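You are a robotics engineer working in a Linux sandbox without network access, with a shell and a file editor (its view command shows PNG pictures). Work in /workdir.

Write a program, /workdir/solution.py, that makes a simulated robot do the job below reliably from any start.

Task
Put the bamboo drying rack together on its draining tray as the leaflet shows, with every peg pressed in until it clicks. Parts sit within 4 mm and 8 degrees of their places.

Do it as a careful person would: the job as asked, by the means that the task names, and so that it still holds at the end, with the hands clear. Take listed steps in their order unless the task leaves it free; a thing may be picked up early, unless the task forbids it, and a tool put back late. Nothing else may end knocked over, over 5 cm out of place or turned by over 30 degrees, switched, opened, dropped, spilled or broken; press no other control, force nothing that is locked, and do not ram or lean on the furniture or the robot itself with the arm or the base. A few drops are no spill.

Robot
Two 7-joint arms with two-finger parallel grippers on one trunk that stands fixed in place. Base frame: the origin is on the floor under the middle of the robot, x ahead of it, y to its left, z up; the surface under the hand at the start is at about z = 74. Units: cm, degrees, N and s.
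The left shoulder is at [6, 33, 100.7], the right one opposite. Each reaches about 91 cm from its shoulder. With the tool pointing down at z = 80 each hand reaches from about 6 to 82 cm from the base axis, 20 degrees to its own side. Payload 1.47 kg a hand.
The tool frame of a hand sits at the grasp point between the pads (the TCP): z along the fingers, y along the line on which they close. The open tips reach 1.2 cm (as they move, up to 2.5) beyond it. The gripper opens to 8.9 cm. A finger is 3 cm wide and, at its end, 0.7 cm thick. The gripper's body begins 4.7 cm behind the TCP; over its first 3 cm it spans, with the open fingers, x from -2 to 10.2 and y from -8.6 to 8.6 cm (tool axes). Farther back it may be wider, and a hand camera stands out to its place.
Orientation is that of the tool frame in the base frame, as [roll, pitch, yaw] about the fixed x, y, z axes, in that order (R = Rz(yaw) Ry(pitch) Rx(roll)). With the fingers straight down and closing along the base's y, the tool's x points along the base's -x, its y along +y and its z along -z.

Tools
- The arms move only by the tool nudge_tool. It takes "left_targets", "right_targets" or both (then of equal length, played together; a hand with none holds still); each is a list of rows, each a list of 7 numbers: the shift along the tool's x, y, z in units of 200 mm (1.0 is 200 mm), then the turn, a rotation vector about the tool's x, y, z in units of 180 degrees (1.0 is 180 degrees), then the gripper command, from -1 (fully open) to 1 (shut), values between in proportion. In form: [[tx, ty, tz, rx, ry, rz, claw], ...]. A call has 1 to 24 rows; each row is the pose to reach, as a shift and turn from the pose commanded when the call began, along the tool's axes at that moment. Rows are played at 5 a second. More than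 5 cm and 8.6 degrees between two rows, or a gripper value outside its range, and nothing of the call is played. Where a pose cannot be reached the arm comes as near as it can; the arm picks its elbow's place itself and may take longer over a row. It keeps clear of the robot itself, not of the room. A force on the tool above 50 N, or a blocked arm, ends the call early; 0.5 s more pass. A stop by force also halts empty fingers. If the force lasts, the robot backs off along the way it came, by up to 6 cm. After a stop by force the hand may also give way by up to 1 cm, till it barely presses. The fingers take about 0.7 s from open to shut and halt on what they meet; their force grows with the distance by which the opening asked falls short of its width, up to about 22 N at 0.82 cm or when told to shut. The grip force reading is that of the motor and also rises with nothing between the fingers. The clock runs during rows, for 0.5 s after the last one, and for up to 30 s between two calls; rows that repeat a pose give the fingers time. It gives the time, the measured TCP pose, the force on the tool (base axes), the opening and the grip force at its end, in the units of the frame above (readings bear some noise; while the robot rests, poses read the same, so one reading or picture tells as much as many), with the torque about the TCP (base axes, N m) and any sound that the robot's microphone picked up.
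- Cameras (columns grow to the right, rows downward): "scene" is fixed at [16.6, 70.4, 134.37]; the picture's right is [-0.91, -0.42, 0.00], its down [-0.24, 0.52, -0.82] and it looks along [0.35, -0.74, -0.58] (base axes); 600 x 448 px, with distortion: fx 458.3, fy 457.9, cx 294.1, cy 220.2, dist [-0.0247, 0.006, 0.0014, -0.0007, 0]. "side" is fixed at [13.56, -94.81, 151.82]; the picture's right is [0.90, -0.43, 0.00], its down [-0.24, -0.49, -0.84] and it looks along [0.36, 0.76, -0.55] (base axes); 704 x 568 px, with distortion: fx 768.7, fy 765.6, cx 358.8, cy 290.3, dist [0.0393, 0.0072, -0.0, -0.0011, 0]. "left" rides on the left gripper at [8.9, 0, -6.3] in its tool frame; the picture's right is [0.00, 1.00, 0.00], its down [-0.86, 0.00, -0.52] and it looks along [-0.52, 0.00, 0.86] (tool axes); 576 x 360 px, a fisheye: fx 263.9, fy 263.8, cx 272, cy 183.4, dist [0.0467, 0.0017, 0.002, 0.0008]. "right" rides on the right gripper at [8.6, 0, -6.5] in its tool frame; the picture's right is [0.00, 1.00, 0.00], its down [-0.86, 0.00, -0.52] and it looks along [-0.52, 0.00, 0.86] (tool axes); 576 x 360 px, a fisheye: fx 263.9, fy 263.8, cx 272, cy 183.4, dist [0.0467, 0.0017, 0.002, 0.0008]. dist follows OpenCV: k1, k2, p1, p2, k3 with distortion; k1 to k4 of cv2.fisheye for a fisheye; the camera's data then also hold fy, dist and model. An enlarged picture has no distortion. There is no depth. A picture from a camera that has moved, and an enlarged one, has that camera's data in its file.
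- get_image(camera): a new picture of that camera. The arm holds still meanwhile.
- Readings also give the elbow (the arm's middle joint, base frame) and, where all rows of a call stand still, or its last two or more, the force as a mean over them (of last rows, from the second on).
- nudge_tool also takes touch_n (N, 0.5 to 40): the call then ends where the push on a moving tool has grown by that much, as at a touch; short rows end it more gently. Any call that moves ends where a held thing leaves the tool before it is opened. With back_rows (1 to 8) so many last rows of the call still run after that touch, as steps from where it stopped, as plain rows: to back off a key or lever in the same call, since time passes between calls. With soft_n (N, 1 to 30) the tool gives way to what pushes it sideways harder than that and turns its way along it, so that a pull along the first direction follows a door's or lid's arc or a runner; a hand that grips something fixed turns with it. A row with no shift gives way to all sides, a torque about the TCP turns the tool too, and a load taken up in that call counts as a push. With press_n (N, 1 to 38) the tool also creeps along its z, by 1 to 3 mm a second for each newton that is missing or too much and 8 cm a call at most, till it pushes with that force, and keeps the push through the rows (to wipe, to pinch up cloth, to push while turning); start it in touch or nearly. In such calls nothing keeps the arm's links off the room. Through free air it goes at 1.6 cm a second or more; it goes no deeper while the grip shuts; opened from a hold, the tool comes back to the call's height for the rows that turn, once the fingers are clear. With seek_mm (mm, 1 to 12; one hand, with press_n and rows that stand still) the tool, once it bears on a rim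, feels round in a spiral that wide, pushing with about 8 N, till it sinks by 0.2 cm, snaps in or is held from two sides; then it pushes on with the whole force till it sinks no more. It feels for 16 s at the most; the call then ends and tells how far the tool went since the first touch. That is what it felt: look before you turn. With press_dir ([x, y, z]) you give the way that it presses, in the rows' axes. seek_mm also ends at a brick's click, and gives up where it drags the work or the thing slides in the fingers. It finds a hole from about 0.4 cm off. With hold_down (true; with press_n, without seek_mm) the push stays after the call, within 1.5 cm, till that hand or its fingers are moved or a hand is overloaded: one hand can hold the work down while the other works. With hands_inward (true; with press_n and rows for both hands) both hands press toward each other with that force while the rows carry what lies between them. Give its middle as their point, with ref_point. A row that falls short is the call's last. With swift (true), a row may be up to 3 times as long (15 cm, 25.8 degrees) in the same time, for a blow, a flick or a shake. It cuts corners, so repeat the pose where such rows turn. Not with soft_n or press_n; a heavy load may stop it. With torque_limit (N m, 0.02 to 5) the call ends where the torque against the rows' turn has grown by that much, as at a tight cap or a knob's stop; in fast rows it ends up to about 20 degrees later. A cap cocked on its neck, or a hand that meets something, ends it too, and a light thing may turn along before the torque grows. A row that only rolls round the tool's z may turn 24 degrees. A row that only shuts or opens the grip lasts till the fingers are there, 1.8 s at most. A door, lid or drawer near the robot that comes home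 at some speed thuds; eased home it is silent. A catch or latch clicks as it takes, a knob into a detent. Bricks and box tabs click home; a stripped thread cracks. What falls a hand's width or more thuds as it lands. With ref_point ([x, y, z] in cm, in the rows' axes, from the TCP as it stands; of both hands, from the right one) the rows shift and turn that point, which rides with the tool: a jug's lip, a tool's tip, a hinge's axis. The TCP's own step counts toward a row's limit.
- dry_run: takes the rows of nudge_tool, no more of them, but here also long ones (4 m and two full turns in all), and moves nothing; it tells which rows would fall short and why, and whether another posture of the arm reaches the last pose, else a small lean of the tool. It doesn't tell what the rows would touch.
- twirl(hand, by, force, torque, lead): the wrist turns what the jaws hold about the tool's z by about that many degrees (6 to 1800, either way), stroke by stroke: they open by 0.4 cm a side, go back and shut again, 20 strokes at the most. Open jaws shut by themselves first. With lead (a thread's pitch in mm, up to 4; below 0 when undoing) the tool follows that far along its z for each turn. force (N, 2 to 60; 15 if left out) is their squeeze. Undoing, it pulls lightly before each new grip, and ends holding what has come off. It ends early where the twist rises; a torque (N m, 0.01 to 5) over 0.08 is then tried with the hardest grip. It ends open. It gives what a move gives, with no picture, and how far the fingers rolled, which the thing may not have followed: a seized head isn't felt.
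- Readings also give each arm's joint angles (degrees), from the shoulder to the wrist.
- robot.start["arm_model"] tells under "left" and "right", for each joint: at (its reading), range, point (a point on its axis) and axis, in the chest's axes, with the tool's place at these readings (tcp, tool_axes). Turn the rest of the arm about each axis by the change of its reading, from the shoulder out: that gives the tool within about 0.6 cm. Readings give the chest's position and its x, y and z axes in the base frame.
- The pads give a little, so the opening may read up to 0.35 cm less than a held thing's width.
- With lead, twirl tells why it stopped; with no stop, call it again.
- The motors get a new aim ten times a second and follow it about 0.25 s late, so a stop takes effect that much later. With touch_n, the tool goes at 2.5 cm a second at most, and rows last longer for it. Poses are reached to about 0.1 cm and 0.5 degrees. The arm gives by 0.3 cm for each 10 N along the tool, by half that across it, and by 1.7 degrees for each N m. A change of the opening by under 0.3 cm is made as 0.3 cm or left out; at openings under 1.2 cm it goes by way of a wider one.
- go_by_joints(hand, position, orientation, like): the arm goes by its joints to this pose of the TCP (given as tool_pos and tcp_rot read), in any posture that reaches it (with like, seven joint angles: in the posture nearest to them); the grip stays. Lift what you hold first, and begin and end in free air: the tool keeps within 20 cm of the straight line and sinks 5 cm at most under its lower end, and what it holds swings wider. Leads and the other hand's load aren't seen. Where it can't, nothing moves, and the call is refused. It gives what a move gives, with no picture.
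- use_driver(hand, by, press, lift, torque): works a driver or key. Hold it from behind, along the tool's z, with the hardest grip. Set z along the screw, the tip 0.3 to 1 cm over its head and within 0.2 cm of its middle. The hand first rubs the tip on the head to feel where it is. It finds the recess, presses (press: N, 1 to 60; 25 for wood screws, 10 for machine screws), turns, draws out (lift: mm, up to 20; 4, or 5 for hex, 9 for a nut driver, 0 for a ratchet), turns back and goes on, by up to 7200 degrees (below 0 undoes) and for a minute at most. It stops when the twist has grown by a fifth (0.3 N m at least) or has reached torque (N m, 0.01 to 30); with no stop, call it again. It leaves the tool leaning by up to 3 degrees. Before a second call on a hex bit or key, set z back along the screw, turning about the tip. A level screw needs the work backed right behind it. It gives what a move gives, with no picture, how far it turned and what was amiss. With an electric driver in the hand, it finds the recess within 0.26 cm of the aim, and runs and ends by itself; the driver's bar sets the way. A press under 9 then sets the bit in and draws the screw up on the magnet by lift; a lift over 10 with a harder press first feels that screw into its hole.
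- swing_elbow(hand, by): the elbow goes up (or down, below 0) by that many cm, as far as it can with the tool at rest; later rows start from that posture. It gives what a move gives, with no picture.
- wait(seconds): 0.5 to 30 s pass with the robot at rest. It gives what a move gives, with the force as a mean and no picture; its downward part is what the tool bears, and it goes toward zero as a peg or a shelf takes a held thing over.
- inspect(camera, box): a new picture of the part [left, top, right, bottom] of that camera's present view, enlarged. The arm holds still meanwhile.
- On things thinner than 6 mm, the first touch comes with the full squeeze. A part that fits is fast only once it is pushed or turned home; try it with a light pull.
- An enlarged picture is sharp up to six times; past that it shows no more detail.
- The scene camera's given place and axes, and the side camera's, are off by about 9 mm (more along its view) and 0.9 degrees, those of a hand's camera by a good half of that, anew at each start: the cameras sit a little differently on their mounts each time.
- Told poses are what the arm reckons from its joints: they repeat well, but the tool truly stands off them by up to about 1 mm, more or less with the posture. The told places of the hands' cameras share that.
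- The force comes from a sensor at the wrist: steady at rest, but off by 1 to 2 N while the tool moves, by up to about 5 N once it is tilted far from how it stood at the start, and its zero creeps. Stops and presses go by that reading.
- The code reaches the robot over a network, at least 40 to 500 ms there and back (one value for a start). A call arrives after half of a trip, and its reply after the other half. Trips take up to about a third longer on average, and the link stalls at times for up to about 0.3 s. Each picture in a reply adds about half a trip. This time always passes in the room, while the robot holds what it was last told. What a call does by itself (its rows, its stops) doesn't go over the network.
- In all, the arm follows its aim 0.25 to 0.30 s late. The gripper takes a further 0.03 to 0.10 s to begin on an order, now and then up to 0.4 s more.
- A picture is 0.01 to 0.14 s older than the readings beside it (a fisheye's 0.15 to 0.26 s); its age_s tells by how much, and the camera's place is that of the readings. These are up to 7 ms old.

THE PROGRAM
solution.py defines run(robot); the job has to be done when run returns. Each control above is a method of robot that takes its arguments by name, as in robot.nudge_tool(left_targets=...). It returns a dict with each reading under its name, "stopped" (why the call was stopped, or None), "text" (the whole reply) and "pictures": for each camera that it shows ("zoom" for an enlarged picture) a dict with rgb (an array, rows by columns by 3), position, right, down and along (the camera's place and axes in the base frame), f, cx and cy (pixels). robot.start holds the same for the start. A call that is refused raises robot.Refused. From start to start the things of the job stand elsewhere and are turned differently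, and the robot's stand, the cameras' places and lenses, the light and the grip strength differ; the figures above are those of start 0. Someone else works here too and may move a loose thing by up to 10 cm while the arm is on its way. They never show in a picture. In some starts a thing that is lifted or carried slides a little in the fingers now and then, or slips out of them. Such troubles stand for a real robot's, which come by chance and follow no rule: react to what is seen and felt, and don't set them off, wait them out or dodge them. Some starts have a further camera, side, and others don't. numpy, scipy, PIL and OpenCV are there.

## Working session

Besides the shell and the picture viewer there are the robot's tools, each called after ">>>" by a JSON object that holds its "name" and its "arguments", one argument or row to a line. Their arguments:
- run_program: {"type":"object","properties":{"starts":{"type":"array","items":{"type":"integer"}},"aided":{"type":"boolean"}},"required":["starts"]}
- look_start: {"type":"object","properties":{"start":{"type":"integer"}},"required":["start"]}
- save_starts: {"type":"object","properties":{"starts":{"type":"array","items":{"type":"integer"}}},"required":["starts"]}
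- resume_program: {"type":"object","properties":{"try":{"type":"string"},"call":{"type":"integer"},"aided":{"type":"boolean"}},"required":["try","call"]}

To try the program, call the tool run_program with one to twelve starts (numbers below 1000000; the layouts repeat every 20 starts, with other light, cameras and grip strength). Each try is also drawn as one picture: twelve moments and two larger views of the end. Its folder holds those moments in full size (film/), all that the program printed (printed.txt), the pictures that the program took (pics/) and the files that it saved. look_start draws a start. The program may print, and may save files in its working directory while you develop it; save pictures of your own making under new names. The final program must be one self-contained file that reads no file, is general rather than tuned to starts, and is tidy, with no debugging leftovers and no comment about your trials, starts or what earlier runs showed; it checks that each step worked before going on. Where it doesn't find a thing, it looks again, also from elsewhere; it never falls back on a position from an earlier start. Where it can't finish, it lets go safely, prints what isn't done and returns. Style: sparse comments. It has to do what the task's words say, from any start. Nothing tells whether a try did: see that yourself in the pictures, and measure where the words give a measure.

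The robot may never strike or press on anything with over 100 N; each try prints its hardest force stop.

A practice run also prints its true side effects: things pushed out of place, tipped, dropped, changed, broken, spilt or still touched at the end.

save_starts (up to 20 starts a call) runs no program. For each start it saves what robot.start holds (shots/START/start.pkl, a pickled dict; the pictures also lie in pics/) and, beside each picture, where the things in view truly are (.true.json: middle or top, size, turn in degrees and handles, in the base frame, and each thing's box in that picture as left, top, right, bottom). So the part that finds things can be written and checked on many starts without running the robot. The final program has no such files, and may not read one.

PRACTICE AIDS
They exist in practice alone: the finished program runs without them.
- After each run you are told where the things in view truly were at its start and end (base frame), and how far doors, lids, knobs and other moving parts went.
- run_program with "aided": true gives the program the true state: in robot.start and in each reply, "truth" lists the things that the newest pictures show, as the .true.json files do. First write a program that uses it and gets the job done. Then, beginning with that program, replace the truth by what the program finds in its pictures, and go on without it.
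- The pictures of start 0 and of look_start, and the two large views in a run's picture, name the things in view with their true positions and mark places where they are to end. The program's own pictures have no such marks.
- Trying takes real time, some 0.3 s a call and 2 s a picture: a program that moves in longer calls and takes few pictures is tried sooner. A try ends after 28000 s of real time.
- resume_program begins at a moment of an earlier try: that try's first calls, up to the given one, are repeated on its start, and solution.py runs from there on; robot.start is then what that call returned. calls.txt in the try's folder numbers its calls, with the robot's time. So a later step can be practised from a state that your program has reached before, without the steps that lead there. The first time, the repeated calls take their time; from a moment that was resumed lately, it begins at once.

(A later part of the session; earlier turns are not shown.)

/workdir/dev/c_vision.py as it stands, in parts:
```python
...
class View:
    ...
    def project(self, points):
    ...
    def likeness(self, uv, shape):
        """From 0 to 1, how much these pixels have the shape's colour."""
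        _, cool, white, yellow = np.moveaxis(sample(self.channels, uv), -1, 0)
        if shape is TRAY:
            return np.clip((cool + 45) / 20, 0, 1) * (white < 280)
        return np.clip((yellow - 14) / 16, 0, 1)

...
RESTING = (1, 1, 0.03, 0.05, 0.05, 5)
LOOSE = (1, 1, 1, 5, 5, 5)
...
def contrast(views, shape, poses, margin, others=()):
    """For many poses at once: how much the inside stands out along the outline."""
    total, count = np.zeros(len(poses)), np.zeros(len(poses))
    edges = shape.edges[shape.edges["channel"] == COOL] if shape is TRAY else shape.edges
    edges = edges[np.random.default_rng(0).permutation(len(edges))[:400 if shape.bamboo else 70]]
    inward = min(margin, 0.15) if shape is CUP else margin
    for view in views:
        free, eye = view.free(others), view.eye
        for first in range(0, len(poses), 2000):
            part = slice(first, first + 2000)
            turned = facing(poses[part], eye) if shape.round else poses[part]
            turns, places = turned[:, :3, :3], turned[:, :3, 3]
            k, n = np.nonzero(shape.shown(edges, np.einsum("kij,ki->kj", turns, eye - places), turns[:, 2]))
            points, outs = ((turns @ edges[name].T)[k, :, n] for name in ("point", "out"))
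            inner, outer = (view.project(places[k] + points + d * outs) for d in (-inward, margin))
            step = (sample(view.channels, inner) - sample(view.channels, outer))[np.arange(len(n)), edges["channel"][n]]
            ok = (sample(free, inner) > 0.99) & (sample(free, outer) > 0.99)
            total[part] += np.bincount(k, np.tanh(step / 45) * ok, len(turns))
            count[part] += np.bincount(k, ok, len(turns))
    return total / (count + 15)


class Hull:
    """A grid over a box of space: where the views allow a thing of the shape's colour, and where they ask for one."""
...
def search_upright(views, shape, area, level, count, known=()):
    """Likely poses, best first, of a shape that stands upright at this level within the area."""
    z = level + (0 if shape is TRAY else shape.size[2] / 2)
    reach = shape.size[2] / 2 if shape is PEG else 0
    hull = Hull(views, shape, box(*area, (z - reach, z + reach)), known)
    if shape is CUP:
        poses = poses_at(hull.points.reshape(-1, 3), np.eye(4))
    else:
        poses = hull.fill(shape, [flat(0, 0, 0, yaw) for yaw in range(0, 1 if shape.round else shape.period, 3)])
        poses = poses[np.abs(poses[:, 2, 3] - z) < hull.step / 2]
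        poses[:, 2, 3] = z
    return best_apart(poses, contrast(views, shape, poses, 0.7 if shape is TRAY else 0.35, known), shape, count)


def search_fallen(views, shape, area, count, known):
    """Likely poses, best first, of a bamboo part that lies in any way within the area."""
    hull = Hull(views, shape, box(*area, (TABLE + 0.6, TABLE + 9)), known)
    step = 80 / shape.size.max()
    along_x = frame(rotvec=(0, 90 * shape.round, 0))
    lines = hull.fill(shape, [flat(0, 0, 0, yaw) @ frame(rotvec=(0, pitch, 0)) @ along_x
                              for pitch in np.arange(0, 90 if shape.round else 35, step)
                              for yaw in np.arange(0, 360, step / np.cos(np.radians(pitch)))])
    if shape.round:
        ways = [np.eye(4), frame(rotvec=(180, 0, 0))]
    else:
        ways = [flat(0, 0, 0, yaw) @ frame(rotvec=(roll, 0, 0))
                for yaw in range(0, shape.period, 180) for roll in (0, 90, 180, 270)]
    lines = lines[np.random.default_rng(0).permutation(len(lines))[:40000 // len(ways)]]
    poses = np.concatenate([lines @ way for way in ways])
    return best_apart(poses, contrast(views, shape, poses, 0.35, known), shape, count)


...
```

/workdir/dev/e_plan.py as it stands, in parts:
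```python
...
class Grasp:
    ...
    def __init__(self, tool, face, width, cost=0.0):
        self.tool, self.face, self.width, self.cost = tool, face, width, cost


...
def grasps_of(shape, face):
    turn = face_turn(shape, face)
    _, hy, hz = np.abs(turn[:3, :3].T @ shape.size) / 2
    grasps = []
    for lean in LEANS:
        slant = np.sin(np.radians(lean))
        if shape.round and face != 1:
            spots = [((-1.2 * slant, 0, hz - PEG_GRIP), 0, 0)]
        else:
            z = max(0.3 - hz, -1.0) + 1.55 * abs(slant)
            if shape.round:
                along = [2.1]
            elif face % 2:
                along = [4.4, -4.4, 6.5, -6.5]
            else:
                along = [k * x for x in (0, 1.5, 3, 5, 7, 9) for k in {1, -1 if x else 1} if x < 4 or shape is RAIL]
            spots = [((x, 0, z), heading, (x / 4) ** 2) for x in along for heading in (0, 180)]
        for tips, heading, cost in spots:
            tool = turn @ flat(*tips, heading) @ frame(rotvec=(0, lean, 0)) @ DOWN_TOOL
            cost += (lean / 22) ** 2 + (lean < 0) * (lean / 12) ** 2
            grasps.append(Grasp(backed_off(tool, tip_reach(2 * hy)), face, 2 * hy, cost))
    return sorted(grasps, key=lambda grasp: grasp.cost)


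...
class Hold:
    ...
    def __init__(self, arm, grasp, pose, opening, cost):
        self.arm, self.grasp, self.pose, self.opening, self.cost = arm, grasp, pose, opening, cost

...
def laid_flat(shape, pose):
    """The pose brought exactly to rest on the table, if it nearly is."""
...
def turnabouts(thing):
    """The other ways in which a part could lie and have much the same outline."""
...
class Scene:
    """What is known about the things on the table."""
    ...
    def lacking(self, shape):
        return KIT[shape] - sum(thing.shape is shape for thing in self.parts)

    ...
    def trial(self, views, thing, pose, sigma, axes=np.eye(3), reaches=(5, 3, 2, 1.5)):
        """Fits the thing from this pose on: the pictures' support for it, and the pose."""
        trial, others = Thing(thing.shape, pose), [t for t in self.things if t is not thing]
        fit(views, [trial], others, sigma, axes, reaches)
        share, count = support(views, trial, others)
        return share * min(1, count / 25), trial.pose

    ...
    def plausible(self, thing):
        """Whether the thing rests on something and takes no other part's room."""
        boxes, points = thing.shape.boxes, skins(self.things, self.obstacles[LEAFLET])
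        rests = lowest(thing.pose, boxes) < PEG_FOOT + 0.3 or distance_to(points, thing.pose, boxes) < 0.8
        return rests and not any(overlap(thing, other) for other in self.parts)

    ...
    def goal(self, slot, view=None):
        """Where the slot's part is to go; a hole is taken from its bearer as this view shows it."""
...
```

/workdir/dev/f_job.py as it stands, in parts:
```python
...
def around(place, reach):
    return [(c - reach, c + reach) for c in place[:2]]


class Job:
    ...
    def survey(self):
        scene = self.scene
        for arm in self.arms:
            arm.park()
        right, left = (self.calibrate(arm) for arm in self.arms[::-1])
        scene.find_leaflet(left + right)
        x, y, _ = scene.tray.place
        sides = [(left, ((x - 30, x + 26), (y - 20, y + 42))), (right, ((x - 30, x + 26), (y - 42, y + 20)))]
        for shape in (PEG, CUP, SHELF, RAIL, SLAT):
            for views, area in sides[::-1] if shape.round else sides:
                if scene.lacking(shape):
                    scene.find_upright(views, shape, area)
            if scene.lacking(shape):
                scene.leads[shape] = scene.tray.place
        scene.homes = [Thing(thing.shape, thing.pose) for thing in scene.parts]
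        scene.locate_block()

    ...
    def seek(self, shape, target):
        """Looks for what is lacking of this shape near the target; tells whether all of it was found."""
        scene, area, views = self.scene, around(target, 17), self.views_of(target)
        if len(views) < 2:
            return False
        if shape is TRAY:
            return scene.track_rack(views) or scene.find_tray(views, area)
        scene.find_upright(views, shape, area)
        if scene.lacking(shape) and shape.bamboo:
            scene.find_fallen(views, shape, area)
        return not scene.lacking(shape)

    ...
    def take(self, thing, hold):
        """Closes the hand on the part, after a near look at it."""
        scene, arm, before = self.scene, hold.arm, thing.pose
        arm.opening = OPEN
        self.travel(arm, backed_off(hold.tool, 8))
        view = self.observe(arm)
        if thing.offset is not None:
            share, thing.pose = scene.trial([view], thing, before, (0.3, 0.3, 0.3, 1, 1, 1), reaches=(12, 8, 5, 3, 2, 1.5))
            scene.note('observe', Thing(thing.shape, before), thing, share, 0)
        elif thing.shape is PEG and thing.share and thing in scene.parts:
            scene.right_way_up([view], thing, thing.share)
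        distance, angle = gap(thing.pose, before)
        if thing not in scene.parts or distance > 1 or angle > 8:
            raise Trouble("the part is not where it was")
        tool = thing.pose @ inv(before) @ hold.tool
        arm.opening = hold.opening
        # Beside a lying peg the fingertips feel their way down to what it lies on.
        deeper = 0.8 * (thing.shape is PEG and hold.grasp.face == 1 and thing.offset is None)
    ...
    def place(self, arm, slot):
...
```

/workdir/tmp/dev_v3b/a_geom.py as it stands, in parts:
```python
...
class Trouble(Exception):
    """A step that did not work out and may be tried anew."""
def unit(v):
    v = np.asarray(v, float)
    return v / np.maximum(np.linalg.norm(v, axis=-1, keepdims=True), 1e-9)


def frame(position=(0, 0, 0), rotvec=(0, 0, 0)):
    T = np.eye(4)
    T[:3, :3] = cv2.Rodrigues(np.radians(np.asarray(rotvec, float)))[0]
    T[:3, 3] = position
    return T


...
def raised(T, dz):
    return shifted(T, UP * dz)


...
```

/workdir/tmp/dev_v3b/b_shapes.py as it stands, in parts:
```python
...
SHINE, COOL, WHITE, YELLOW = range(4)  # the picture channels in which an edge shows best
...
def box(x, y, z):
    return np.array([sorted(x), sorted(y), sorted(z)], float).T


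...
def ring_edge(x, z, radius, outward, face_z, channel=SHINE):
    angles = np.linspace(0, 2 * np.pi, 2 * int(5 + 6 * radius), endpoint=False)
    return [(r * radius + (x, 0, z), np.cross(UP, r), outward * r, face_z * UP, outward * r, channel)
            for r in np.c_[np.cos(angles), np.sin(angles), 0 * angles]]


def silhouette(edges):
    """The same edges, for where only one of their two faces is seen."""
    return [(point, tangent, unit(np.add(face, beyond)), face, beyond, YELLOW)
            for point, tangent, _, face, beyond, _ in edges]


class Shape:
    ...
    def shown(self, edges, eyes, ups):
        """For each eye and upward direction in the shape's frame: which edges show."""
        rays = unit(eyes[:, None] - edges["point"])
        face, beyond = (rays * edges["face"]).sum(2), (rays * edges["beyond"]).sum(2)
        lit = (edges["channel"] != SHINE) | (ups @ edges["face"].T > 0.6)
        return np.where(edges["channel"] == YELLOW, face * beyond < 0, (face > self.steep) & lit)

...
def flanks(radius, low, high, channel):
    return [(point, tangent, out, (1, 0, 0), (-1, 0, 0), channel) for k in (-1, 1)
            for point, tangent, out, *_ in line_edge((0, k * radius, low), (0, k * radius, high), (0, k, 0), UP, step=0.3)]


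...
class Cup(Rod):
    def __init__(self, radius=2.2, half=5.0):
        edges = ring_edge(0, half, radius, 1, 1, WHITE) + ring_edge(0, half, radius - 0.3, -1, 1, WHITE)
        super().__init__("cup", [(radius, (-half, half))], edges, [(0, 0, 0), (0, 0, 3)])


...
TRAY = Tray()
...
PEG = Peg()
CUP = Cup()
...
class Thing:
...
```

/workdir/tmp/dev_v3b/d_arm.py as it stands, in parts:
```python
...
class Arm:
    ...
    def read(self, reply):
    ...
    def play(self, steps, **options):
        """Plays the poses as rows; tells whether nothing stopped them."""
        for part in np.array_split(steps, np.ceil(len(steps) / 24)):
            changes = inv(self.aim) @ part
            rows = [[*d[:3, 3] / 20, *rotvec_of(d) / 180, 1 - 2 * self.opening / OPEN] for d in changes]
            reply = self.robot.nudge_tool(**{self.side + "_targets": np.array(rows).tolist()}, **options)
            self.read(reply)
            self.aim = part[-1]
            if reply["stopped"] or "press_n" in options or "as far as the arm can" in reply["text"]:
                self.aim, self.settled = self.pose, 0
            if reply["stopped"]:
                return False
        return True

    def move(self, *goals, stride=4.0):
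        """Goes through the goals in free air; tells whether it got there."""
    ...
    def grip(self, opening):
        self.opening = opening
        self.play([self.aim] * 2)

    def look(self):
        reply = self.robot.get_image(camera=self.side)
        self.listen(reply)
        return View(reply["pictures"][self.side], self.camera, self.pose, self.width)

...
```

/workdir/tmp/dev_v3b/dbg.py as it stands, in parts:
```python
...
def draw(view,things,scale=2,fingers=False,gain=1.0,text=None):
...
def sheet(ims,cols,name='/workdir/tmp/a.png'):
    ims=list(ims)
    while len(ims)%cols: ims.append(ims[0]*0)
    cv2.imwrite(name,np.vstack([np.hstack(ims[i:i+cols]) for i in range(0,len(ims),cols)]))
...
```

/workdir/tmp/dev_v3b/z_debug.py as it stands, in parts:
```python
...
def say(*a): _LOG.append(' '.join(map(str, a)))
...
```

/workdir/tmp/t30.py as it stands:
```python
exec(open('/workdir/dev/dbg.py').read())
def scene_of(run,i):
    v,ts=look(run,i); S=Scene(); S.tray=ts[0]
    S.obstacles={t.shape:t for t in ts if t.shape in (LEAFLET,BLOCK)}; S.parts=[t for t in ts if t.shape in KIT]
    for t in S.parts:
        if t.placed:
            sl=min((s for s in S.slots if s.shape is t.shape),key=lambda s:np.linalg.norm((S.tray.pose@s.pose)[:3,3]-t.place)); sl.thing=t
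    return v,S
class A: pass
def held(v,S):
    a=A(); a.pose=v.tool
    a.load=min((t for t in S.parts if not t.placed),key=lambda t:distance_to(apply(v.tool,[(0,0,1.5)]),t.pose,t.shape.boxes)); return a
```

View /workdir/tmp/a.png

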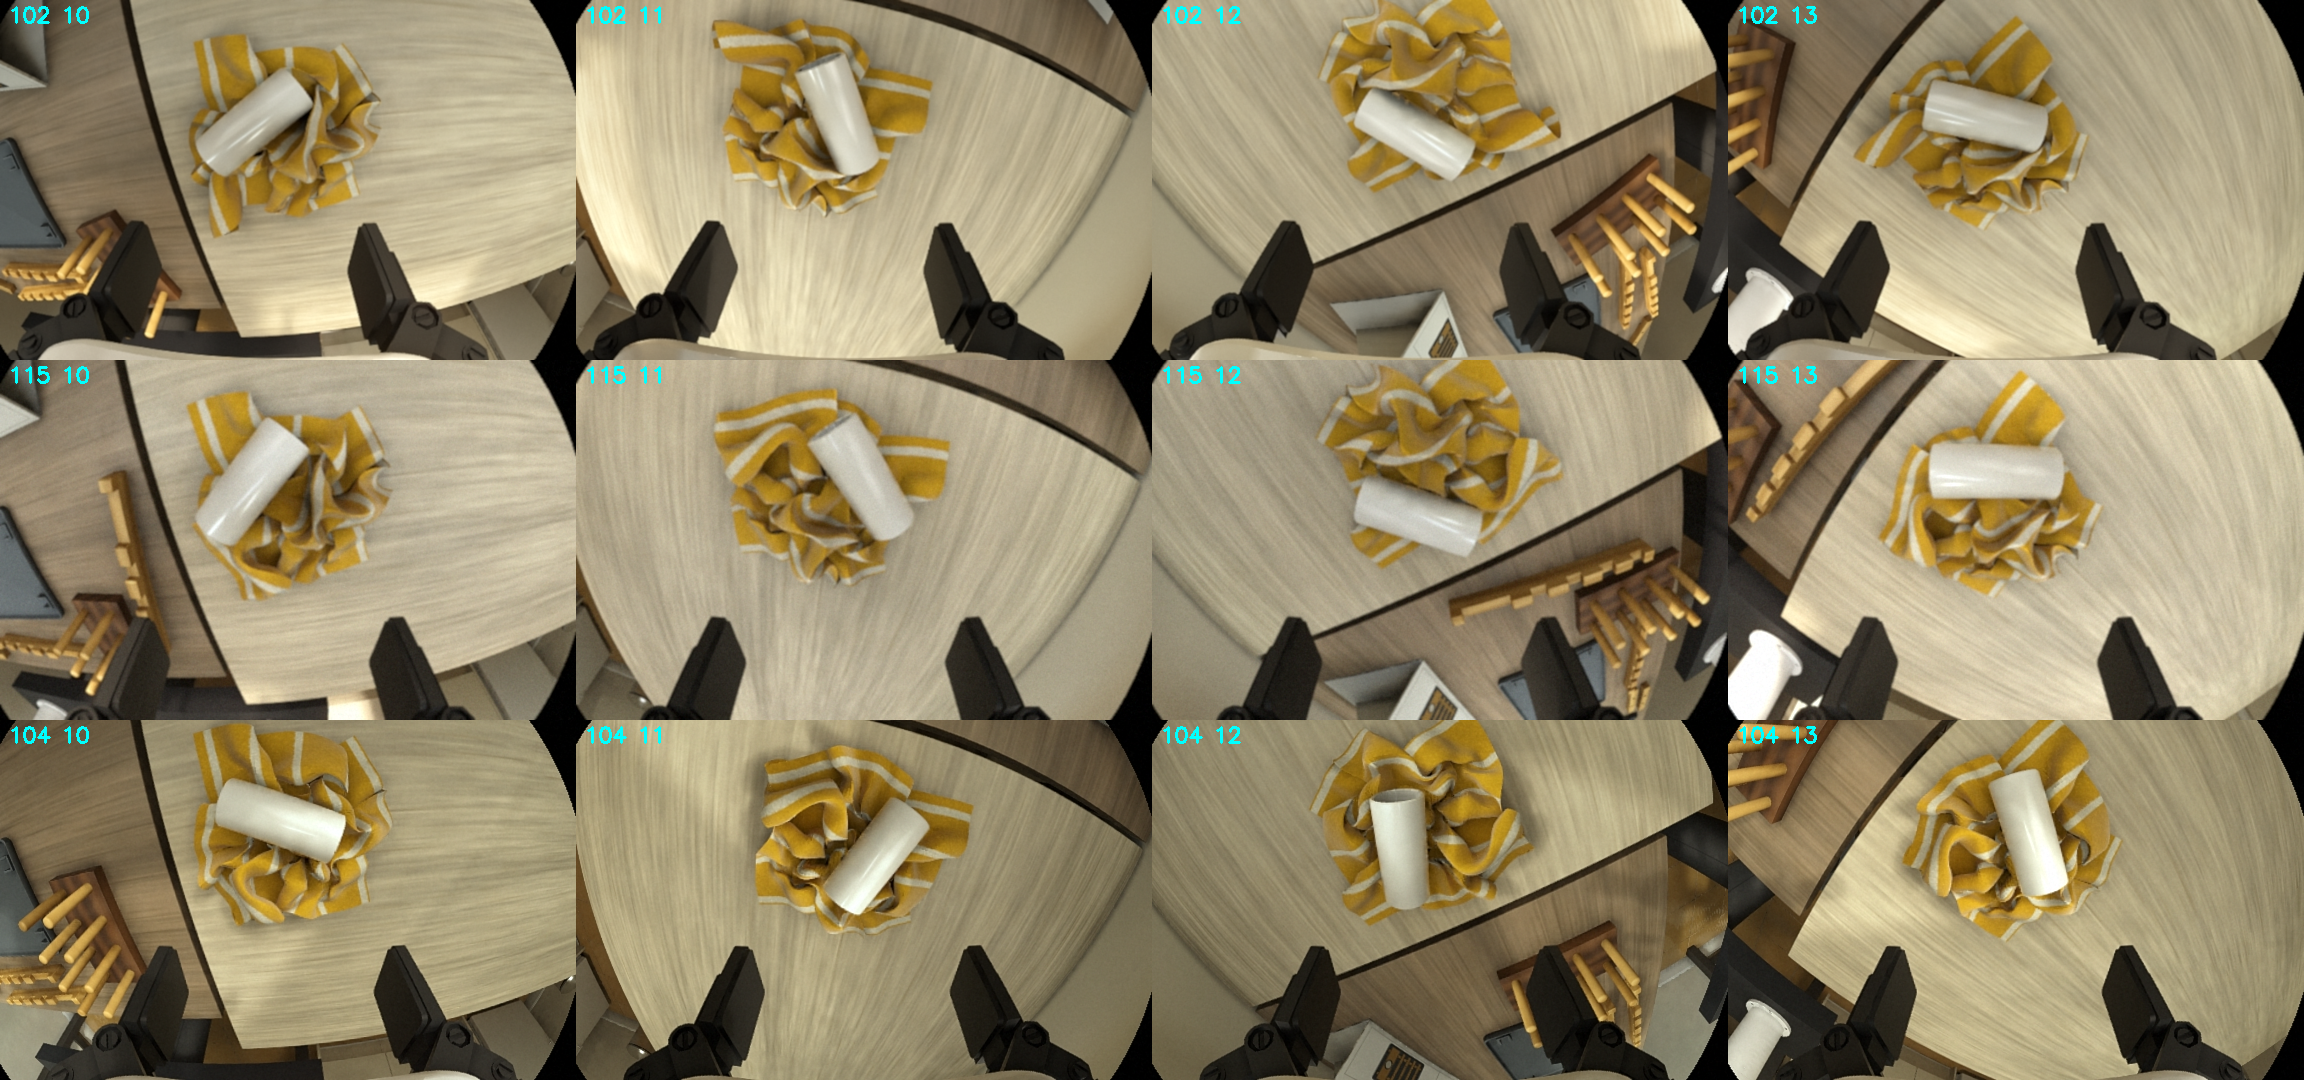

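```bash
cd /workdir; cp -r dev tmp/dev_v4; python - <<'E'
import re
def sub(f,a,b,n=1):
    s=open(f).read(); assert s.count(a)>=1,(f,a); assert n!=1 or s.count(a)==1,(f,a,s.count(a)); open(f,'w').write(s.replace(a,b))
B,C,D,E_,F='dev/b_shapes.py','dev/c_vision.py','dev/d_arm.py','dev/e_plan.py','dev/f_job.py'
sub(B,'''def silhouette(edges):
    """The same edges, for where only one of their two faces is seen."""
    return [(point, tangent, unit(np.add(face, beyond)), face, beyond, YELLOW)
            for point, tangent, _, face, beyond, _ in edges]
''','''def silhouette(edges, channel=YELLOW):
    """The same edges, for where only one of their two faces is seen."""
    return [(point, tangent, unit(np.add(face, beyond)), face, beyond, channel)
            for point, tangent, _, face, beyond, _ in edges]


def is_silhouette(edges):
    return (edges["out"] != edges["beyond"]).any(1)
''')
sub(B,'np.where(edges["channel"] == YELLOW, face * beyond < 0','np.where(is_silhouette(edges), face * beyond < 0')
sub(B,'''        super().__init__("cup", [(radius, (-half, half))], edges, [(0, 0, 0), (0, 0, 3)])
''','''        edges += flanks(radius, -half, half, COOL)
        edges += silhouette(ring_edge(0, half, radius, 1, 1) + ring_edge(0, -half, radius, 1, -1), COOL)
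        core = [(x, y, z) for x, y in ((1.5, 0), (-1.5, 0), (0, 1.5), (0, -1.5)) for z in (4.2, -4.2)]
        super().__init__("cup", [(radius, (-half, half))], edges, core)

    def shown(self, edges, eyes, ups):
        upright = np.abs(ups[:, 2:]) > 0.8  # then its wall takes on the table's colour
        return super().shown(edges, eyes, ups) & ~(upright & is_silhouette(edges))
''')
sub(C,'''        return np.clip((yellow - 14) / 16, 0, 1)''','''        if shape is CUP:
            return np.clip((cool + 70) / 20, 0, 1) * np.clip((white - 150) / 40, 0, 1)
        return np.clip((yellow - 14) / 16, 0, 1)''')
sub(C,'[:400 if shape.bamboo else 70]','[:70 if shape is TRAY else 400]')
sub(C,'''    hull = Hull(views, shape, box(*area, (z - reach, z + reach)), known)''','''    hull = Hull(views, shape, box(*area, (z - reach, z + reach)), known)''')
sub(C,'of a bamboo part that lies','of a part that lies')
sub(E_,'along = [2.1]','along = [2.1 if shape is PEG else 0]')
sub(F,'''        if scene.lacking(shape) and shape.bamboo:''','''        if scene.lacking(shape):''')
sub(F,'''        elif thing.shape is PEG and thing.share and thing in scene.parts:''','''        elif thing.shape.round and thing.share and thing in scene.parts:''')
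sub(D,'''            reply = self.robot.nudge_tool(**{self.side + "_targets": np.array(rows).tolist()}, **options)
''','''            try:
                reply = self.robot.nudge_tool(**{self.side + "_targets": np.array(rows).tolist()}, **options)
            except self.robot.Refused as refusal:
                raise Trouble(refusal) from refusal
''')
E
cat > tmp/cupexp.py <<'E'

# ---- test: only the cup, dropped while it is carried
_travel = Job.travel
_drops = [1]
def _travel2(self, arm, goal):
    if arm.load and _drops[0]:
        _drops[0] -= 1
        a = self.scene.tray.place[1] * 1.7 + self.scene.tray.place[0]
        up = raised(arm.aim, 7); to = unit((goal[:3, 3] - up[:3, 3]) * (1, 1, 0))
        T = frame(rotvec=20 * np.array([np.cos(a), np.sin(a), 0])) @ up; T[:3, 3] = up[:3, 3] + 3 * to
        arm.move(up, T); say('FORCED DROP'); arm.grip(6); arm.grip(0)
    return _travel(self, arm, goal)
Job.travel = _travel2
_asm = Job.assemble
def _assemble(self):
    sc = self.scene; slot = sc.slots[-1]; slot.bearers = (); sc.slots = [slot]; slot.tries = 4
    _asm(self)
Job.assemble = _assemble
_goal = Scene.goal
Scene.goal = lambda self, slot, view=None: _goal(self, slot)
E
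./build.sh dev/z_debug.py tmp/cupexp.py; cat tmp/v1.py; cat tmp/show.sh
```

```text
exec(open('/workdir/dev/dbg.py').read())
run=sys.argv[1]; ims=[]
for i in sys.argv[2:]:
    v,ts=look(run,int(i)); ims.append(draw(v,ts,2,text=f'{run} {i}'))
sheet(ims,2 if len(ims)>2 else 1)
#!/bin/bash
# show.sh run from to : log lines between call numbers, without joint angles
python3 - "$@" <<'PY'
import sys,re
run,a,b=sys.argv[1],int(sys.argv[2]),int(sys.argv[3]); skip=sys.argv[4] if len(sys.argv)>4 else None
n=0
for l in open(f'/workdir/runs/{run}/log.txt'):
    m=re.match(r'\s+#(\d+)',l)
    if m: n=int(m.group(1))
    if a<=n<=b:
        if skip and re.search(skip,l): continue
        l=re.sub(r' J\[[^\]]*\]','',l.rstrip()).replace("stopped in row","STOP row").replace(": the force on the tool changed by as much as was asked; the commanded pose is now the measured one","").replace(', ',' ').replace('observe','ob')
        print(l[:200])
PY
```

>>> {"name": "run_program", "arguments": {
  "starts": [102,115,104,108],
  "aided": true
}}

```text
start 102: the program ran to its end; ended at 152 s after 54 calls; force stops 0; side effects: none; picture: runs/017_start102/film.png
truly, at the start (base frame, cm): notched rail middle [39.2, 6.4, 75.6], turned -81.0 degrees; notched rail middle [45.2, 4.0, 75.6], turned -90.0 degrees; drilled slat middle [39.7, 32.3, 75.0], turned 165.0 degrees; drilled slat middle [47.3, 35.1, 75.0], turned -6.0 degrees; drilled slat middle [52.7, 30.5, 75.0], turned 172.0 degrees; drilled slat middle [57.4, 32.1, 75.0], turned 0.0 degrees; cup shelf middle [69.6, 32.3, 74.8], turned 127.0 degrees; chopstick cup middle [64.8, -19.1, 79.0], turned -107.0 degrees; bamboo peg middle [40.0, -18.2, 79.1], turned -76.0 degrees; bamboo peg middle [41.1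, -22.6, 79.1], turned -76.0 degrees; bamboo peg middle [44.3, -17.2, 79.1], turned -76.0 degrees; bamboo peg middle [45.4, -21.6, 79.1], turned -76.0 degrees; bamboo peg middle [48.6, -16.1, 79.1], turned -76.0 degrees; bamboo peg middle [49.6, -20.5, 79.1], turned -76.0 degrees; bamboo peg middle [52.8, -15.1, 79.1], turned -76.0 degrees; bamboo peg middle [53.9, -19.5, 79.1], turned -76.0 degrees
truly, at the end (base frame, cm): notched rail middle [39.2, 6.4, 75.6], turned -81.0 degrees; notched rail middle [45.2, 4.0, 75.6], turned -90.0 degrees; drilled slat middle [39.7, 32.3, 75.0], turned 165.0 degrees; drilled slat middle [47.3, 35.1, 75.0], turned -6.0 degrees; drilled slat middle [52.7, 30.5, 75.0], turned 172.0 degrees; drilled slat middle [57.4, 32.1, 75.0], turned 0.0 degrees; cup shelf middle [69.6, 32.3, 74.8], turned 127.0 degrees; chopstick cup middle [60.3, -2.5, 79.4], turned -88.0 degrees; bamboo peg middle [40.0, -18.2, 79.1], turned -76.0 degrees; bamboo peg middle [41.1, -22.6, 79.1], turned -76.0 degrees; bamboo peg middle [44.3, -17.2, 79.1], turned -76.0 degrees; bamboo peg middle [45.4, -21.6, 79.1], turned -76.0 degrees; bamboo peg middle [48.6, -16.1, 79.1], turned -76.0 degrees; bamboo peg middle [49.6, -20.5, 79.1], turned -76.0 degrees; bamboo peg middle [52.8, -15.1, 79.1], turned -76.0 degrees; bamboo peg middle [53.9, -19.5, 79.1], turned -76.0 degrees
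The rack is assembled.
real 300s 1 troubles

start 115: the program ran to its end; ended at 791 s after 165 calls; force stops 0; side effects: none; picture: runs/017_start115/film.png
truly, at the start (base frame, cm): notched rail middle [50.8, -25.2, 75.6], turned -10.0 degrees; notched rail middle [39.0, 5.2, 75.6], turned -94.0 degrees; drilled slat middle [34.2, 33.0, 75.0], turned 1.0 degrees; drilled slat middle [37.9, 30.1, 75.0], turned 1.0 degrees; drilled slat middle [46.5, 36.2, 75.0], turned -174.0 degrees; drilled slat middle [51.0, 31.8, 75.0], turned 1.0 degrees; cup shelf middle [58.2, 32.6, 74.8], turned -180.0 degrees; chopstick cup middle [59.2, -14.3, 79.0], turned 48.0 degrees; bamboo peg middle [34.3, -12.7, 79.1], turned -96.0 degrees; bamboo peg middle [33.8, -17.2, 79.1], turned -96.0 degrees; bamboo peg middle [38.7, -13.2, 79.1], turned -96.0 degrees; bamboo peg middle [38.2, -17.7, 79.1], turned -96.0 degrees; bamboo peg middle [43.1, -13.7, 79.1], turned -96.0 degrees; bamboo peg middle [42.6, -18.2, 79.1], turned -96.0 degrees; bamboo peg middle [47.4, -14.2, 79.1], turned -96.0 degrees; bamboo peg middle [46.9, -18.7, 79.1], turned -96.0 degrees
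truly, at the end (base frame, cm): notched rail middle [50.6, -26.8, 75.6], turned -17.0 degrees; notched rail middle [39.0, 5.2, 75.6], turned -94.0 degrees; drilled slat middle [34.2, 33.0, 75.0], turned 1.0 degrees; drilled slat middle [37.9, 30.1, 75.0], turned 1.0 degrees; drilled slat middle [46.5, 36.2, 75.0], turned -174.0 degrees; drilled slat middle [51.0, 31.8, 75.0], turned 1.0 degrees; cup shelf middle [58.2, 32.6, 74.8], turned -180.0 degrees; chopstick cup middle [69.2, -17.2, 76.2], turned -159.0 degrees; bamboo peg middle [34.3, -12.7, 79.1], turned -96.0 degrees; bamboo peg middle [33.8, -17.2, 79.1], turned -96.0 degrees; bamboo peg middle [38.7, -13.2, 79.1], turned -96.0 degrees; bamboo peg middle [38.2, -17.7, 79.1], turned -96.0 degrees; bamboo peg middle [43.1, -13.7, 79.1], turned -96.0 degrees; bamboo peg middle [42.6, -18.2, 79.1], turned -96.0 degrees; bamboo peg middle [47.4, -14.2, 79.1], turned -96.0 degrees; bamboo peg middle [46.9, -18.7, 79.1], turned -96.0 degrees
Not done: cup
real 1060s 3 troubles

start 104: the program ran to its end; ended at 764 s after 166 calls; force stops 0; side effects: none; picture: runs/017_start104/film.png
truly, at the start (base frame, cm): notched rail middle [50.9, 6.2, 75.6], turned -84.0 degrees; notched rail middle [56.3, 8.4, 75.6], turned -86.0 degrees; drilled slat middle [50.3, 33.7, 75.0], turned 7.0 degrees; drilled slat middle [56.9, 35.3, 75.0], turned -10.0 degrees; drilled slat middle [62.9, 32.3, 75.0], turned -2.0 degrees; drilled slat middle [70.5, 31.3, 75.0], turned 6.0 degrees; cup shelf middle [78.7, 32.0, 74.8], turned 166.0 degrees; chopstick cup middle [81.3, -14.4, 79.0], turned -127.0 degrees; bamboo peg middle [57.2, -15.5, 79.1], turned -90.0 degrees; bamboo peg middle [57.2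, -20.0, 79.1], turned -90.0 degrees; bamboo peg middle [61.6, -15.5, 79.1], turned -90.0 degrees; bamboo peg middle [61.6, -20.0, 79.1], turned -90.0 degrees; bamboo peg middle [66.0, -15.5, 79.1], turned -90.0 degrees; bamboo peg middle [66.0, -20.0, 79.1], turned -90.0 degrees; bamboo peg middle [70.4, -15.5, 79.1], turned -90.0 degrees; bamboo peg middle [70.4, -20.0, 79.1], turned -90.0 degrees
truly, at the end (base frame, cm): notched rail middle [50.9, 6.2, 75.6], turned -84.0 degrees; notched rail middle [56.3, 8.4, 75.6], turned -86.0 degrees; drilled slat middle [50.3, 33.7, 75.0], turned 7.0 degrees; drilled slat middle [56.9, 35.3, 75.0], turned -10.0 degrees; drilled slat middle [62.9, 32.3, 75.0], turned -2.0 degrees; drilled slat middle [70.5, 31.3, 75.0], turned 6.0 degrees; cup shelf middle [78.7, 32.0, 74.8], turned 166.0 degrees; chopstick cup middle [85.6, -6.3, 76.2], turned 108.0 degrees; bamboo peg middle [57.2, -15.5, 79.1], turned -90.0 degrees; bamboo peg middle [57.2, -20.0, 79.1], turned -90.0 degrees; bamboo peg middle [61.6, -15.5, 79.1], turned -90.0 degrees; bamboo peg middle [61.6, -20.0, 79.1], turned -90.0 degrees; bamboo peg middle [66.0, -15.5, 79.1], turned -90.0 degrees; bamboo peg middle [66.0, -20.0, 79.1], turned -90.0 degrees; bamboo peg middle [70.4, -15.5, 79.1], turned -90.0 degrees; bamboo peg middle [70.4, -20.0, 79.1], turned -90.0 degrees
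Not done: cup
real 1003s 3 troubles

start 108: the program ran to its end; ended at 167 s after 55 calls; force stops 0; side effects: none; picture: runs/017_start108/film.png
truly, at the start (base frame, cm): notched rail middle [50.7, -3.0, 75.6], turned 92.0 degrees; notched rail middle [55.9, -3.3, 75.6], turned -84.0 degrees; drilled slat middle [49.4, 27.3, 75.0], turned 1.0 degrees; drilled slat middle [55.4, 26.3, 75.0], turned 17.0 degrees; drilled slat middle [64.9, 28.4, 75.0], turned -15.0 degrees; drilled slat middle [71.5, 26.0, 75.0], turned 177.0 degrees; cup shelf middle [81.4, 26.5, 74.8], turned -166.0 degrees; chopstick cup middle [83.1, -21.2, 79.0], turned 27.0 degrees; bamboo peg middle [61.9, -23.6, 79.1], turned -69.0 degrees; bamboo peg middle [63.5, -27.8, 79.1], turned -69.0 degrees; bamboo peg middle [66.0, -22.0, 79.1], turned -69.0 degrees; bamboo peg middle [67.6, -26.2, 79.1], turned -69.0 degrees; bamboo peg middle [70.1, -20.4, 79.1], turned -69.0 degrees; bamboo peg middle [71.7, -24.6, 79.1], turned -69.0 degrees; bamboo peg middle [74.2, -18.8, 79.1], turned -69.0 degrees; bamboo peg middle [75.8, -23.0, 79.1], turned -69.0 degrees
truly, at the end (base frame, cm): notched rail middle [50.7, -3.0, 75.6], turned 92.0 degrees; notched rail middle [55.9, -3.3, 75.6], turned -84.0 degrees; drilled slat middle [49.4, 27.3, 75.0], turned 1.0 degrees; drilled slat middle [55.4, 26.3, 75.0], turned 17.0 degrees; drilled slat middle [64.9, 28.4, 75.0], turned -15.0 degrees; drilled slat middle [71.5, 26.0, 75.0], turned 177.0 degrees; cup shelf middle [81.4, 26.5, 74.8], turned -166.0 degrees; chopstick cup middle [70.2, -7.5, 79.4], turned -31.0 degrees; bamboo peg middle [61.9, -23.6, 79.1], turned -69.0 degrees; bamboo peg middle [63.5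, -27.8, 79.1], turned -69.0 degrees; bamboo peg middle [66.0, -22.0, 79.1], turned -69.0 degrees; bamboo peg middle [67.6, -26.2, 79.1], turned -69.0 degrees; bamboo peg middle [70.1, -20.4, 79.1], turned -69.0 degrees; bamboo peg middle [71.7, -24.6, 79.1], turned -69.0 degrees; bamboo peg middle [74.2, -18.8, 79.1], turned -69.0 degrees; bamboo peg middle [75.8, -23.0, 79.1], turned -69.0 degrees
The rack is assembled.
real 296s 1 troubles
```

```bash
cd /workdir; export OMP_NUM_THREADS=1; for r in 017_start115 017_start104; do echo $r; grep -v -E '^\s+#|observe|held' runs/$r/log.txt | cut -c1-160 | sed -n '18,50p'; grep -n look runs/$r/log.txt | sed -n '9,16p' | cut -c1-40; done; python - <<'E'
exec(open('/workdir/tmp/t30.py').read())
ims=[]
for run in ('017_start115','017_start104'):
    for i in range(10,14):
        v,ts=look(run,i); ims.append(draw(v,[],scale=1,text=f'{run[-3:]} {i}'))
sheet(ims,4)
E
```

```text
017_start115
   found peg [34.02, -12.82, 79.15, 0.0, 0.0, -0.0] 0.76
   turnabout cup 0.98 0
   found cup [59.09, -14.45, 79.0, 0.0, 0.0, 0.0] 0.98
   turnabout shelf 0.98 0.74
   found shelf [58.19, 32.59, 74.8, 0.0, 0.0, 90.02] 0.98
   turnabout rail 0.95 0.68
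   found rail [38.91, 5.2, 75.6, -0.0, -0.0, -94.21] 0.95
   turnabout rail 0.89 0.64
   found rail [50.58, -25.42, 75.6, 0.0, 0.0, -10.05] 0.89
   turnabout slat 1.0 0.91
   found slat [37.85, 30.09, 75.0, 0.0, 0.0, 91.29] 1.0
   turnabout slat 0.99 0.92
   found slat [34.13, 33.0, 75.0, 0.0, 0.0, 90.67] 0.99
   turnabout slat 0.98 0.86
   found slat [50.94, 31.8, 75.0, 0.0, 0.0, 91.26] 0.98
   turnabout slat 0.98 0.89
   found slat [46.5, 36.2, 75.0, 0.0, 0.0, 95.95] 0.98
SURVEY tray [55.04, 6.27] -90; leaflet [73.02, 1.3] -94; peg block [40.4, -15.84] 174; peg [42.89, -13.86] -0; peg [37.95, -17.82] -0; peg [47.26, -14.36] -0; p
== cup
 plan right cup [59.1, -14.5, 79.0] face0 c0.0 tips[0.0, 0.0, 1.7] (15.7 -67 ln0) o5.9
   turnabout cup 0.98 0
FORCED DROP
   lose cup [55.04, -2.57, 84.82]
TROUBLE in travel: the part slipped out
== cup
 SEEK cup [55.0, -2.6, 84.8]
 SEEK cup [65.0, 6.3, 74.0]
 SEEK cup [43.0, 6.3, 74.0]
 SEEK cup [65.0, -19.7, 74.0]
 SEEK cup [43.0, -19.7, 74.0]
 SEEK cup [65.0, 32.3, 74.0]
 SEEK cup [43.0, 32.3, 74.0]
TROUBLE in choose: no part for it can be reached
61:  #24 look 8 miss [-0.05, -0.01, -0.0
69:  #27 look 9 miss [0.02, -0.04, 0.0]
84:  #33 look 10 miss [-0.02, -0.06, 0.0
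91:  #35 look 11 miss [-0.05, -0.01, 0.0
104:  #38 look 12 miss [-0.01, -0.05, 0.
116:  #40 look 13 miss [0.04, 0.02, 0.03
125:  #42 look 14 miss [-0.01, -0.02, -0
128:  #44 look 15 miss [-0.05, 0.02, -0.
017_start104
   found peg [70.4, -19.99, 79.15, 0.0, 0.0, 0.0] 0.94
   turnabout cup 0.81 0
   found cup [81.26, -14.52, 79.0, 0.0, 0.0, 0.0] 0.81
   turnabout shelf 0.89 0.65
   found shelf [78.74, 31.74, 74.8, 0.0, 0.0, 75.98] 0.89
   turnabout rail 0.93 0.67
   found rail [50.88, 6.03, 75.6, 0.0, 0.0, -84.32] 0.93
   turnabout rail 0.9 0.63
   found rail [56.25, 8.19, 75.6, 0.0, 0.0, -86.41] 0.9
   turnabout slat 0.96 0.83
   found slat [50.37, 33.49, 75.0, 0.0, 0.0, 96.98] 0.96
   turnabout slat 0.95 0.84
   found slat [70.54, 31.07, 75.0, 0.0, 0.0, 95.56] 0.95
   turnabout slat 0.94 0.86
   found slat [62.89, 32.06, 75.0, 0.0, 0.0, 87.5] 0.94
   turnabout slat 0.92 0.84
   found slat [56.92, 35.08, 75.0, 0.0, 0.0, 80.17] 0.92
SURVEY tray [70.04, 6.06] -90; leaflet [90.9, -0.35] -83; peg block [63.82, -17.8] 0; peg [57.25, -15.62] 0; peg [61.62, -15.58] -0; peg [57.28, -20.08] 0; peg 
== cup
 plan right cup [81.3, -14.5, 79.0] face0 c1.6 tips[-0.6, 0.0, 1.8] (5.9 -17 ln27) o5.9
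   turnabout cup 1.0 0
FORCED DROP
   lose cup [70.02, -2.73, 84.81]
TROUBLE in travel: the part slipped out
== cup
 SEEK cup [70.0, -2.7, 84.8]
 SEEK cup [80.0, 6.1, 74.0]
 SEEK cup [58.0, 6.1, 74.0]
 SEEK cup [80.0, -19.9, 74.0]
 SEEK cup [58.0, -19.9, 74.0]
 SEEK cup [80.0, 32.1, 74.0]
 SEEK cup [58.0, 32.1, 74.0]
TROUBLE in choose: no part for it can be reached
63:  #26 look 8 miss [-0.0, 0.0, -0.0]
72:  #29 look 9 miss [-0.02, 0.02, 0.03]
84:  #35 look 10 miss [0.02, -0.02, -0.0
93:  #37 look 11 miss [0.03, 0.03, 0.02]
107:  #40 look 12 miss [0.0, 0.0, 0.01]
118:  #42 look 13 miss [-0.01, -0.02, -0
132:  #44 look 14 miss [-0.01, 0.04, -0.
136:  #46 look 15 miss [-0.02, -0.02, 0.
```

View /workdir/tmp/a.png

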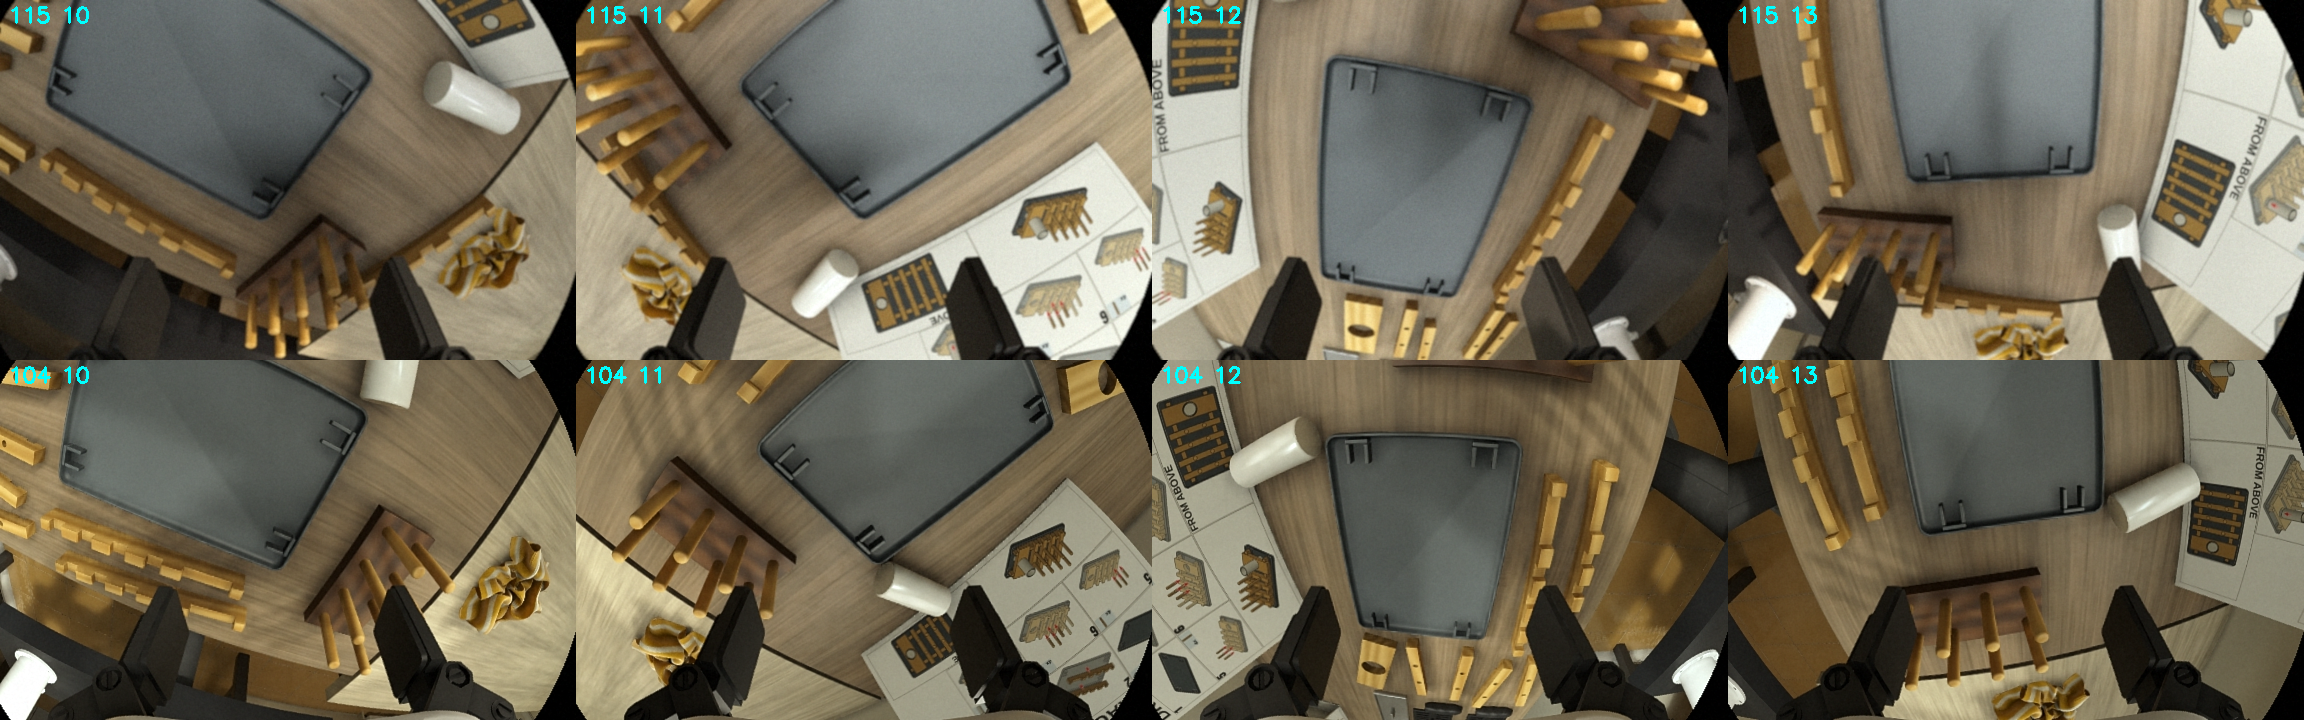

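```bash
cd /workdir; export OMP_NUM_THREADS=1; cat > tmp/c2.py <<'E'
exec(open('/workdir/tmp/t30.py').read())
ims=[]
for run,first,tr in (('017_start115',22,(69.2,-17.2)),('017_start104',22,(85.6,-6.3)),('017_start104',14,(85.6,-6.3)),('017_start115',10,(69.2,-17.2)),('016_start102',10,(64.9,-41.2)),('016_start104',10,(74.3,-42.6))):
    v,S=scene_of(run,first); V=[look(run,first+i)[0] for i in range(4)]
    S.parts=[p for p in S.parts if p.shape is not CUP]
    t=time.time(); area=around(np.array(tr)+3,17)
    P=search_fallen(V,CUP,area,8,S.things); print(run,first,'t',time.time()-t,len(P))
    best=None
    for p in P[:4]:
        sh,q=S.trial(V,Thing(CUP,p),p,LOOSE); T=Thing(CUP,laid_flat(CUP,q)); print('  ',p[:3,3].round(1),q[:3,3].round(2),q[:3,2].round(2),round(sh,2),S.plausible(T), round(S.trial(V,T,turnabouts(T)[0],RESTING)[0],2) if turnabouts(T) else None)
        if best is None or sh>best[0]: best=sh,T
    if len(ims)<12:
      for v in V:
        if best:
            c=v.project(best[1].place[None])[0]; im=draw(v,[best[1]],3); im=cv2.getRectSubPix(im,(450,400),tuple(map(float,c*3)))
            ims.append(im)
if ims: sheet(ims,4)
E
python tmp/c2.py
```

```text
017_start115 22 t 27.637825965881348 8
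   [80.1 -3.8 79.6] [79.92 -4.11 79.11] [ 0.47  0.72 -0.51] 0.16 True 0.2
   [79.8 -5.6 79.9] [79.7  -5.86 79.6 ] [ 0.47  0.72 -0.52] 0.13 False 0.16
   [79.2 -4.3 80.7] [79.2  -4.35 80.66] [ 0.44  0.8  -0.41] 0.36 False 0.22
   [78.5 -2.4 80.5] [78.36 -2.   80.77] [ 0.66  0.38 -0.65] 0.1 False 0.06
017_start104 22 t 28.1227126121521 8
   [100.6   3.8  85.3] [100.18   4.13  85.4 ] [-0.56 -0.63  0.55] 0.24 False 0.04
   [88.   6.9 85.6] [87.94  6.81 84.99] [ 0.43  0.84 -0.34] 0.3 False 0.56
   [100.6   3.8  85.3] [100.25   3.95  85.08] [ 0.57  0.63 -0.53] 0.28 False 0.2
   [93.3  6.1 82.9] [92.62  6.74 84.49] [ 0.33  0.93 -0.15] 0.56 False 0.41
017_start104 14 t 24.24282431602478 8
   [ 96.5 -18.2  78.7] [ 96.92 -18.15  78.66] [ 0.6  -0.61 -0.52] 0.23 True 0.16
   [ 95.4 -11.9  84.9] [ 95.28 -12.06  84.59] [ 0.34  0.88 -0.33] 0.21 False 0.22
   [ 95.4 -11.9  84.9] [ 95.27 -12.05  84.59] [-0.34 -0.88  0.33] 0.21 False 0.22
   [95.5 13.  81.7] [95.57 13.29 81.27] [ 0.91 -0.32 -0.28] 0.18 False 0.14
017_start115 10 t 26.458437204360962 8
   [84.4  1.4 85.8] [84.46  1.75 85.79] [ 0.9  -0.17 -0.41] 0.32 False 0.29
   [84.4  1.4 85.8] [84.48  1.75 85.75] [-0.9   0.17  0.41] 0.27 False 0.32
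   [83.5  2.8 86.5] [83.52  3.01 86.63] [ 0.79 -0.3  -0.53] 0.19 False 0.21
   [85.6  2.9 85.5] [85.62  2.94 85.48] [ 0.9  -0.15 -0.41] 0.0 False 0.0
016_start102 10 t 2.022224187850952 5
   [ 64.9 -41.5  77. ] [ 64.91 -41.35  77.06] [ 0.52 -0.85 -0.12] 0.68 True 0.68
   [ 65.  -41.4  76.7] [ 64.91 -41.35  77.07] [-0.52  0.85  0.12] 0.69 True 0.69
   [ 65.  -41.5  77.7] [ 64.92 -41.35  77.05] [-0.51  0.85  0.17] 0.6 True 0.65
   [ 65.  -41.1  78.2] [ 64.91 -41.35  77.07] [-0.52  0.85  0.12] 0.69 True 0.69
016_start104 10 t 17.401025772094727 8
   [ 74.4 -42.7  76.7] [ 74.34 -42.77  77.1 ] [ 0.41  0.9  -0.14] 0.64 True 0.59
   [ 74.4 -42.7  76.7] [ 74.33 -42.75  77.13] [-0.42 -0.89  0.16] 0.58 True 0.61
   [ 73.8 -43.   77.7] [ 74.   -42.78  77.89] [-0.25 -0.92 -0.3 ] 0.34 True 0.33
   [ 74.6 -41.8  78.4] [ 74.5  -42.2   78.61] [ 0.38  0.71 -0.59] 0.36 True 0.3
```

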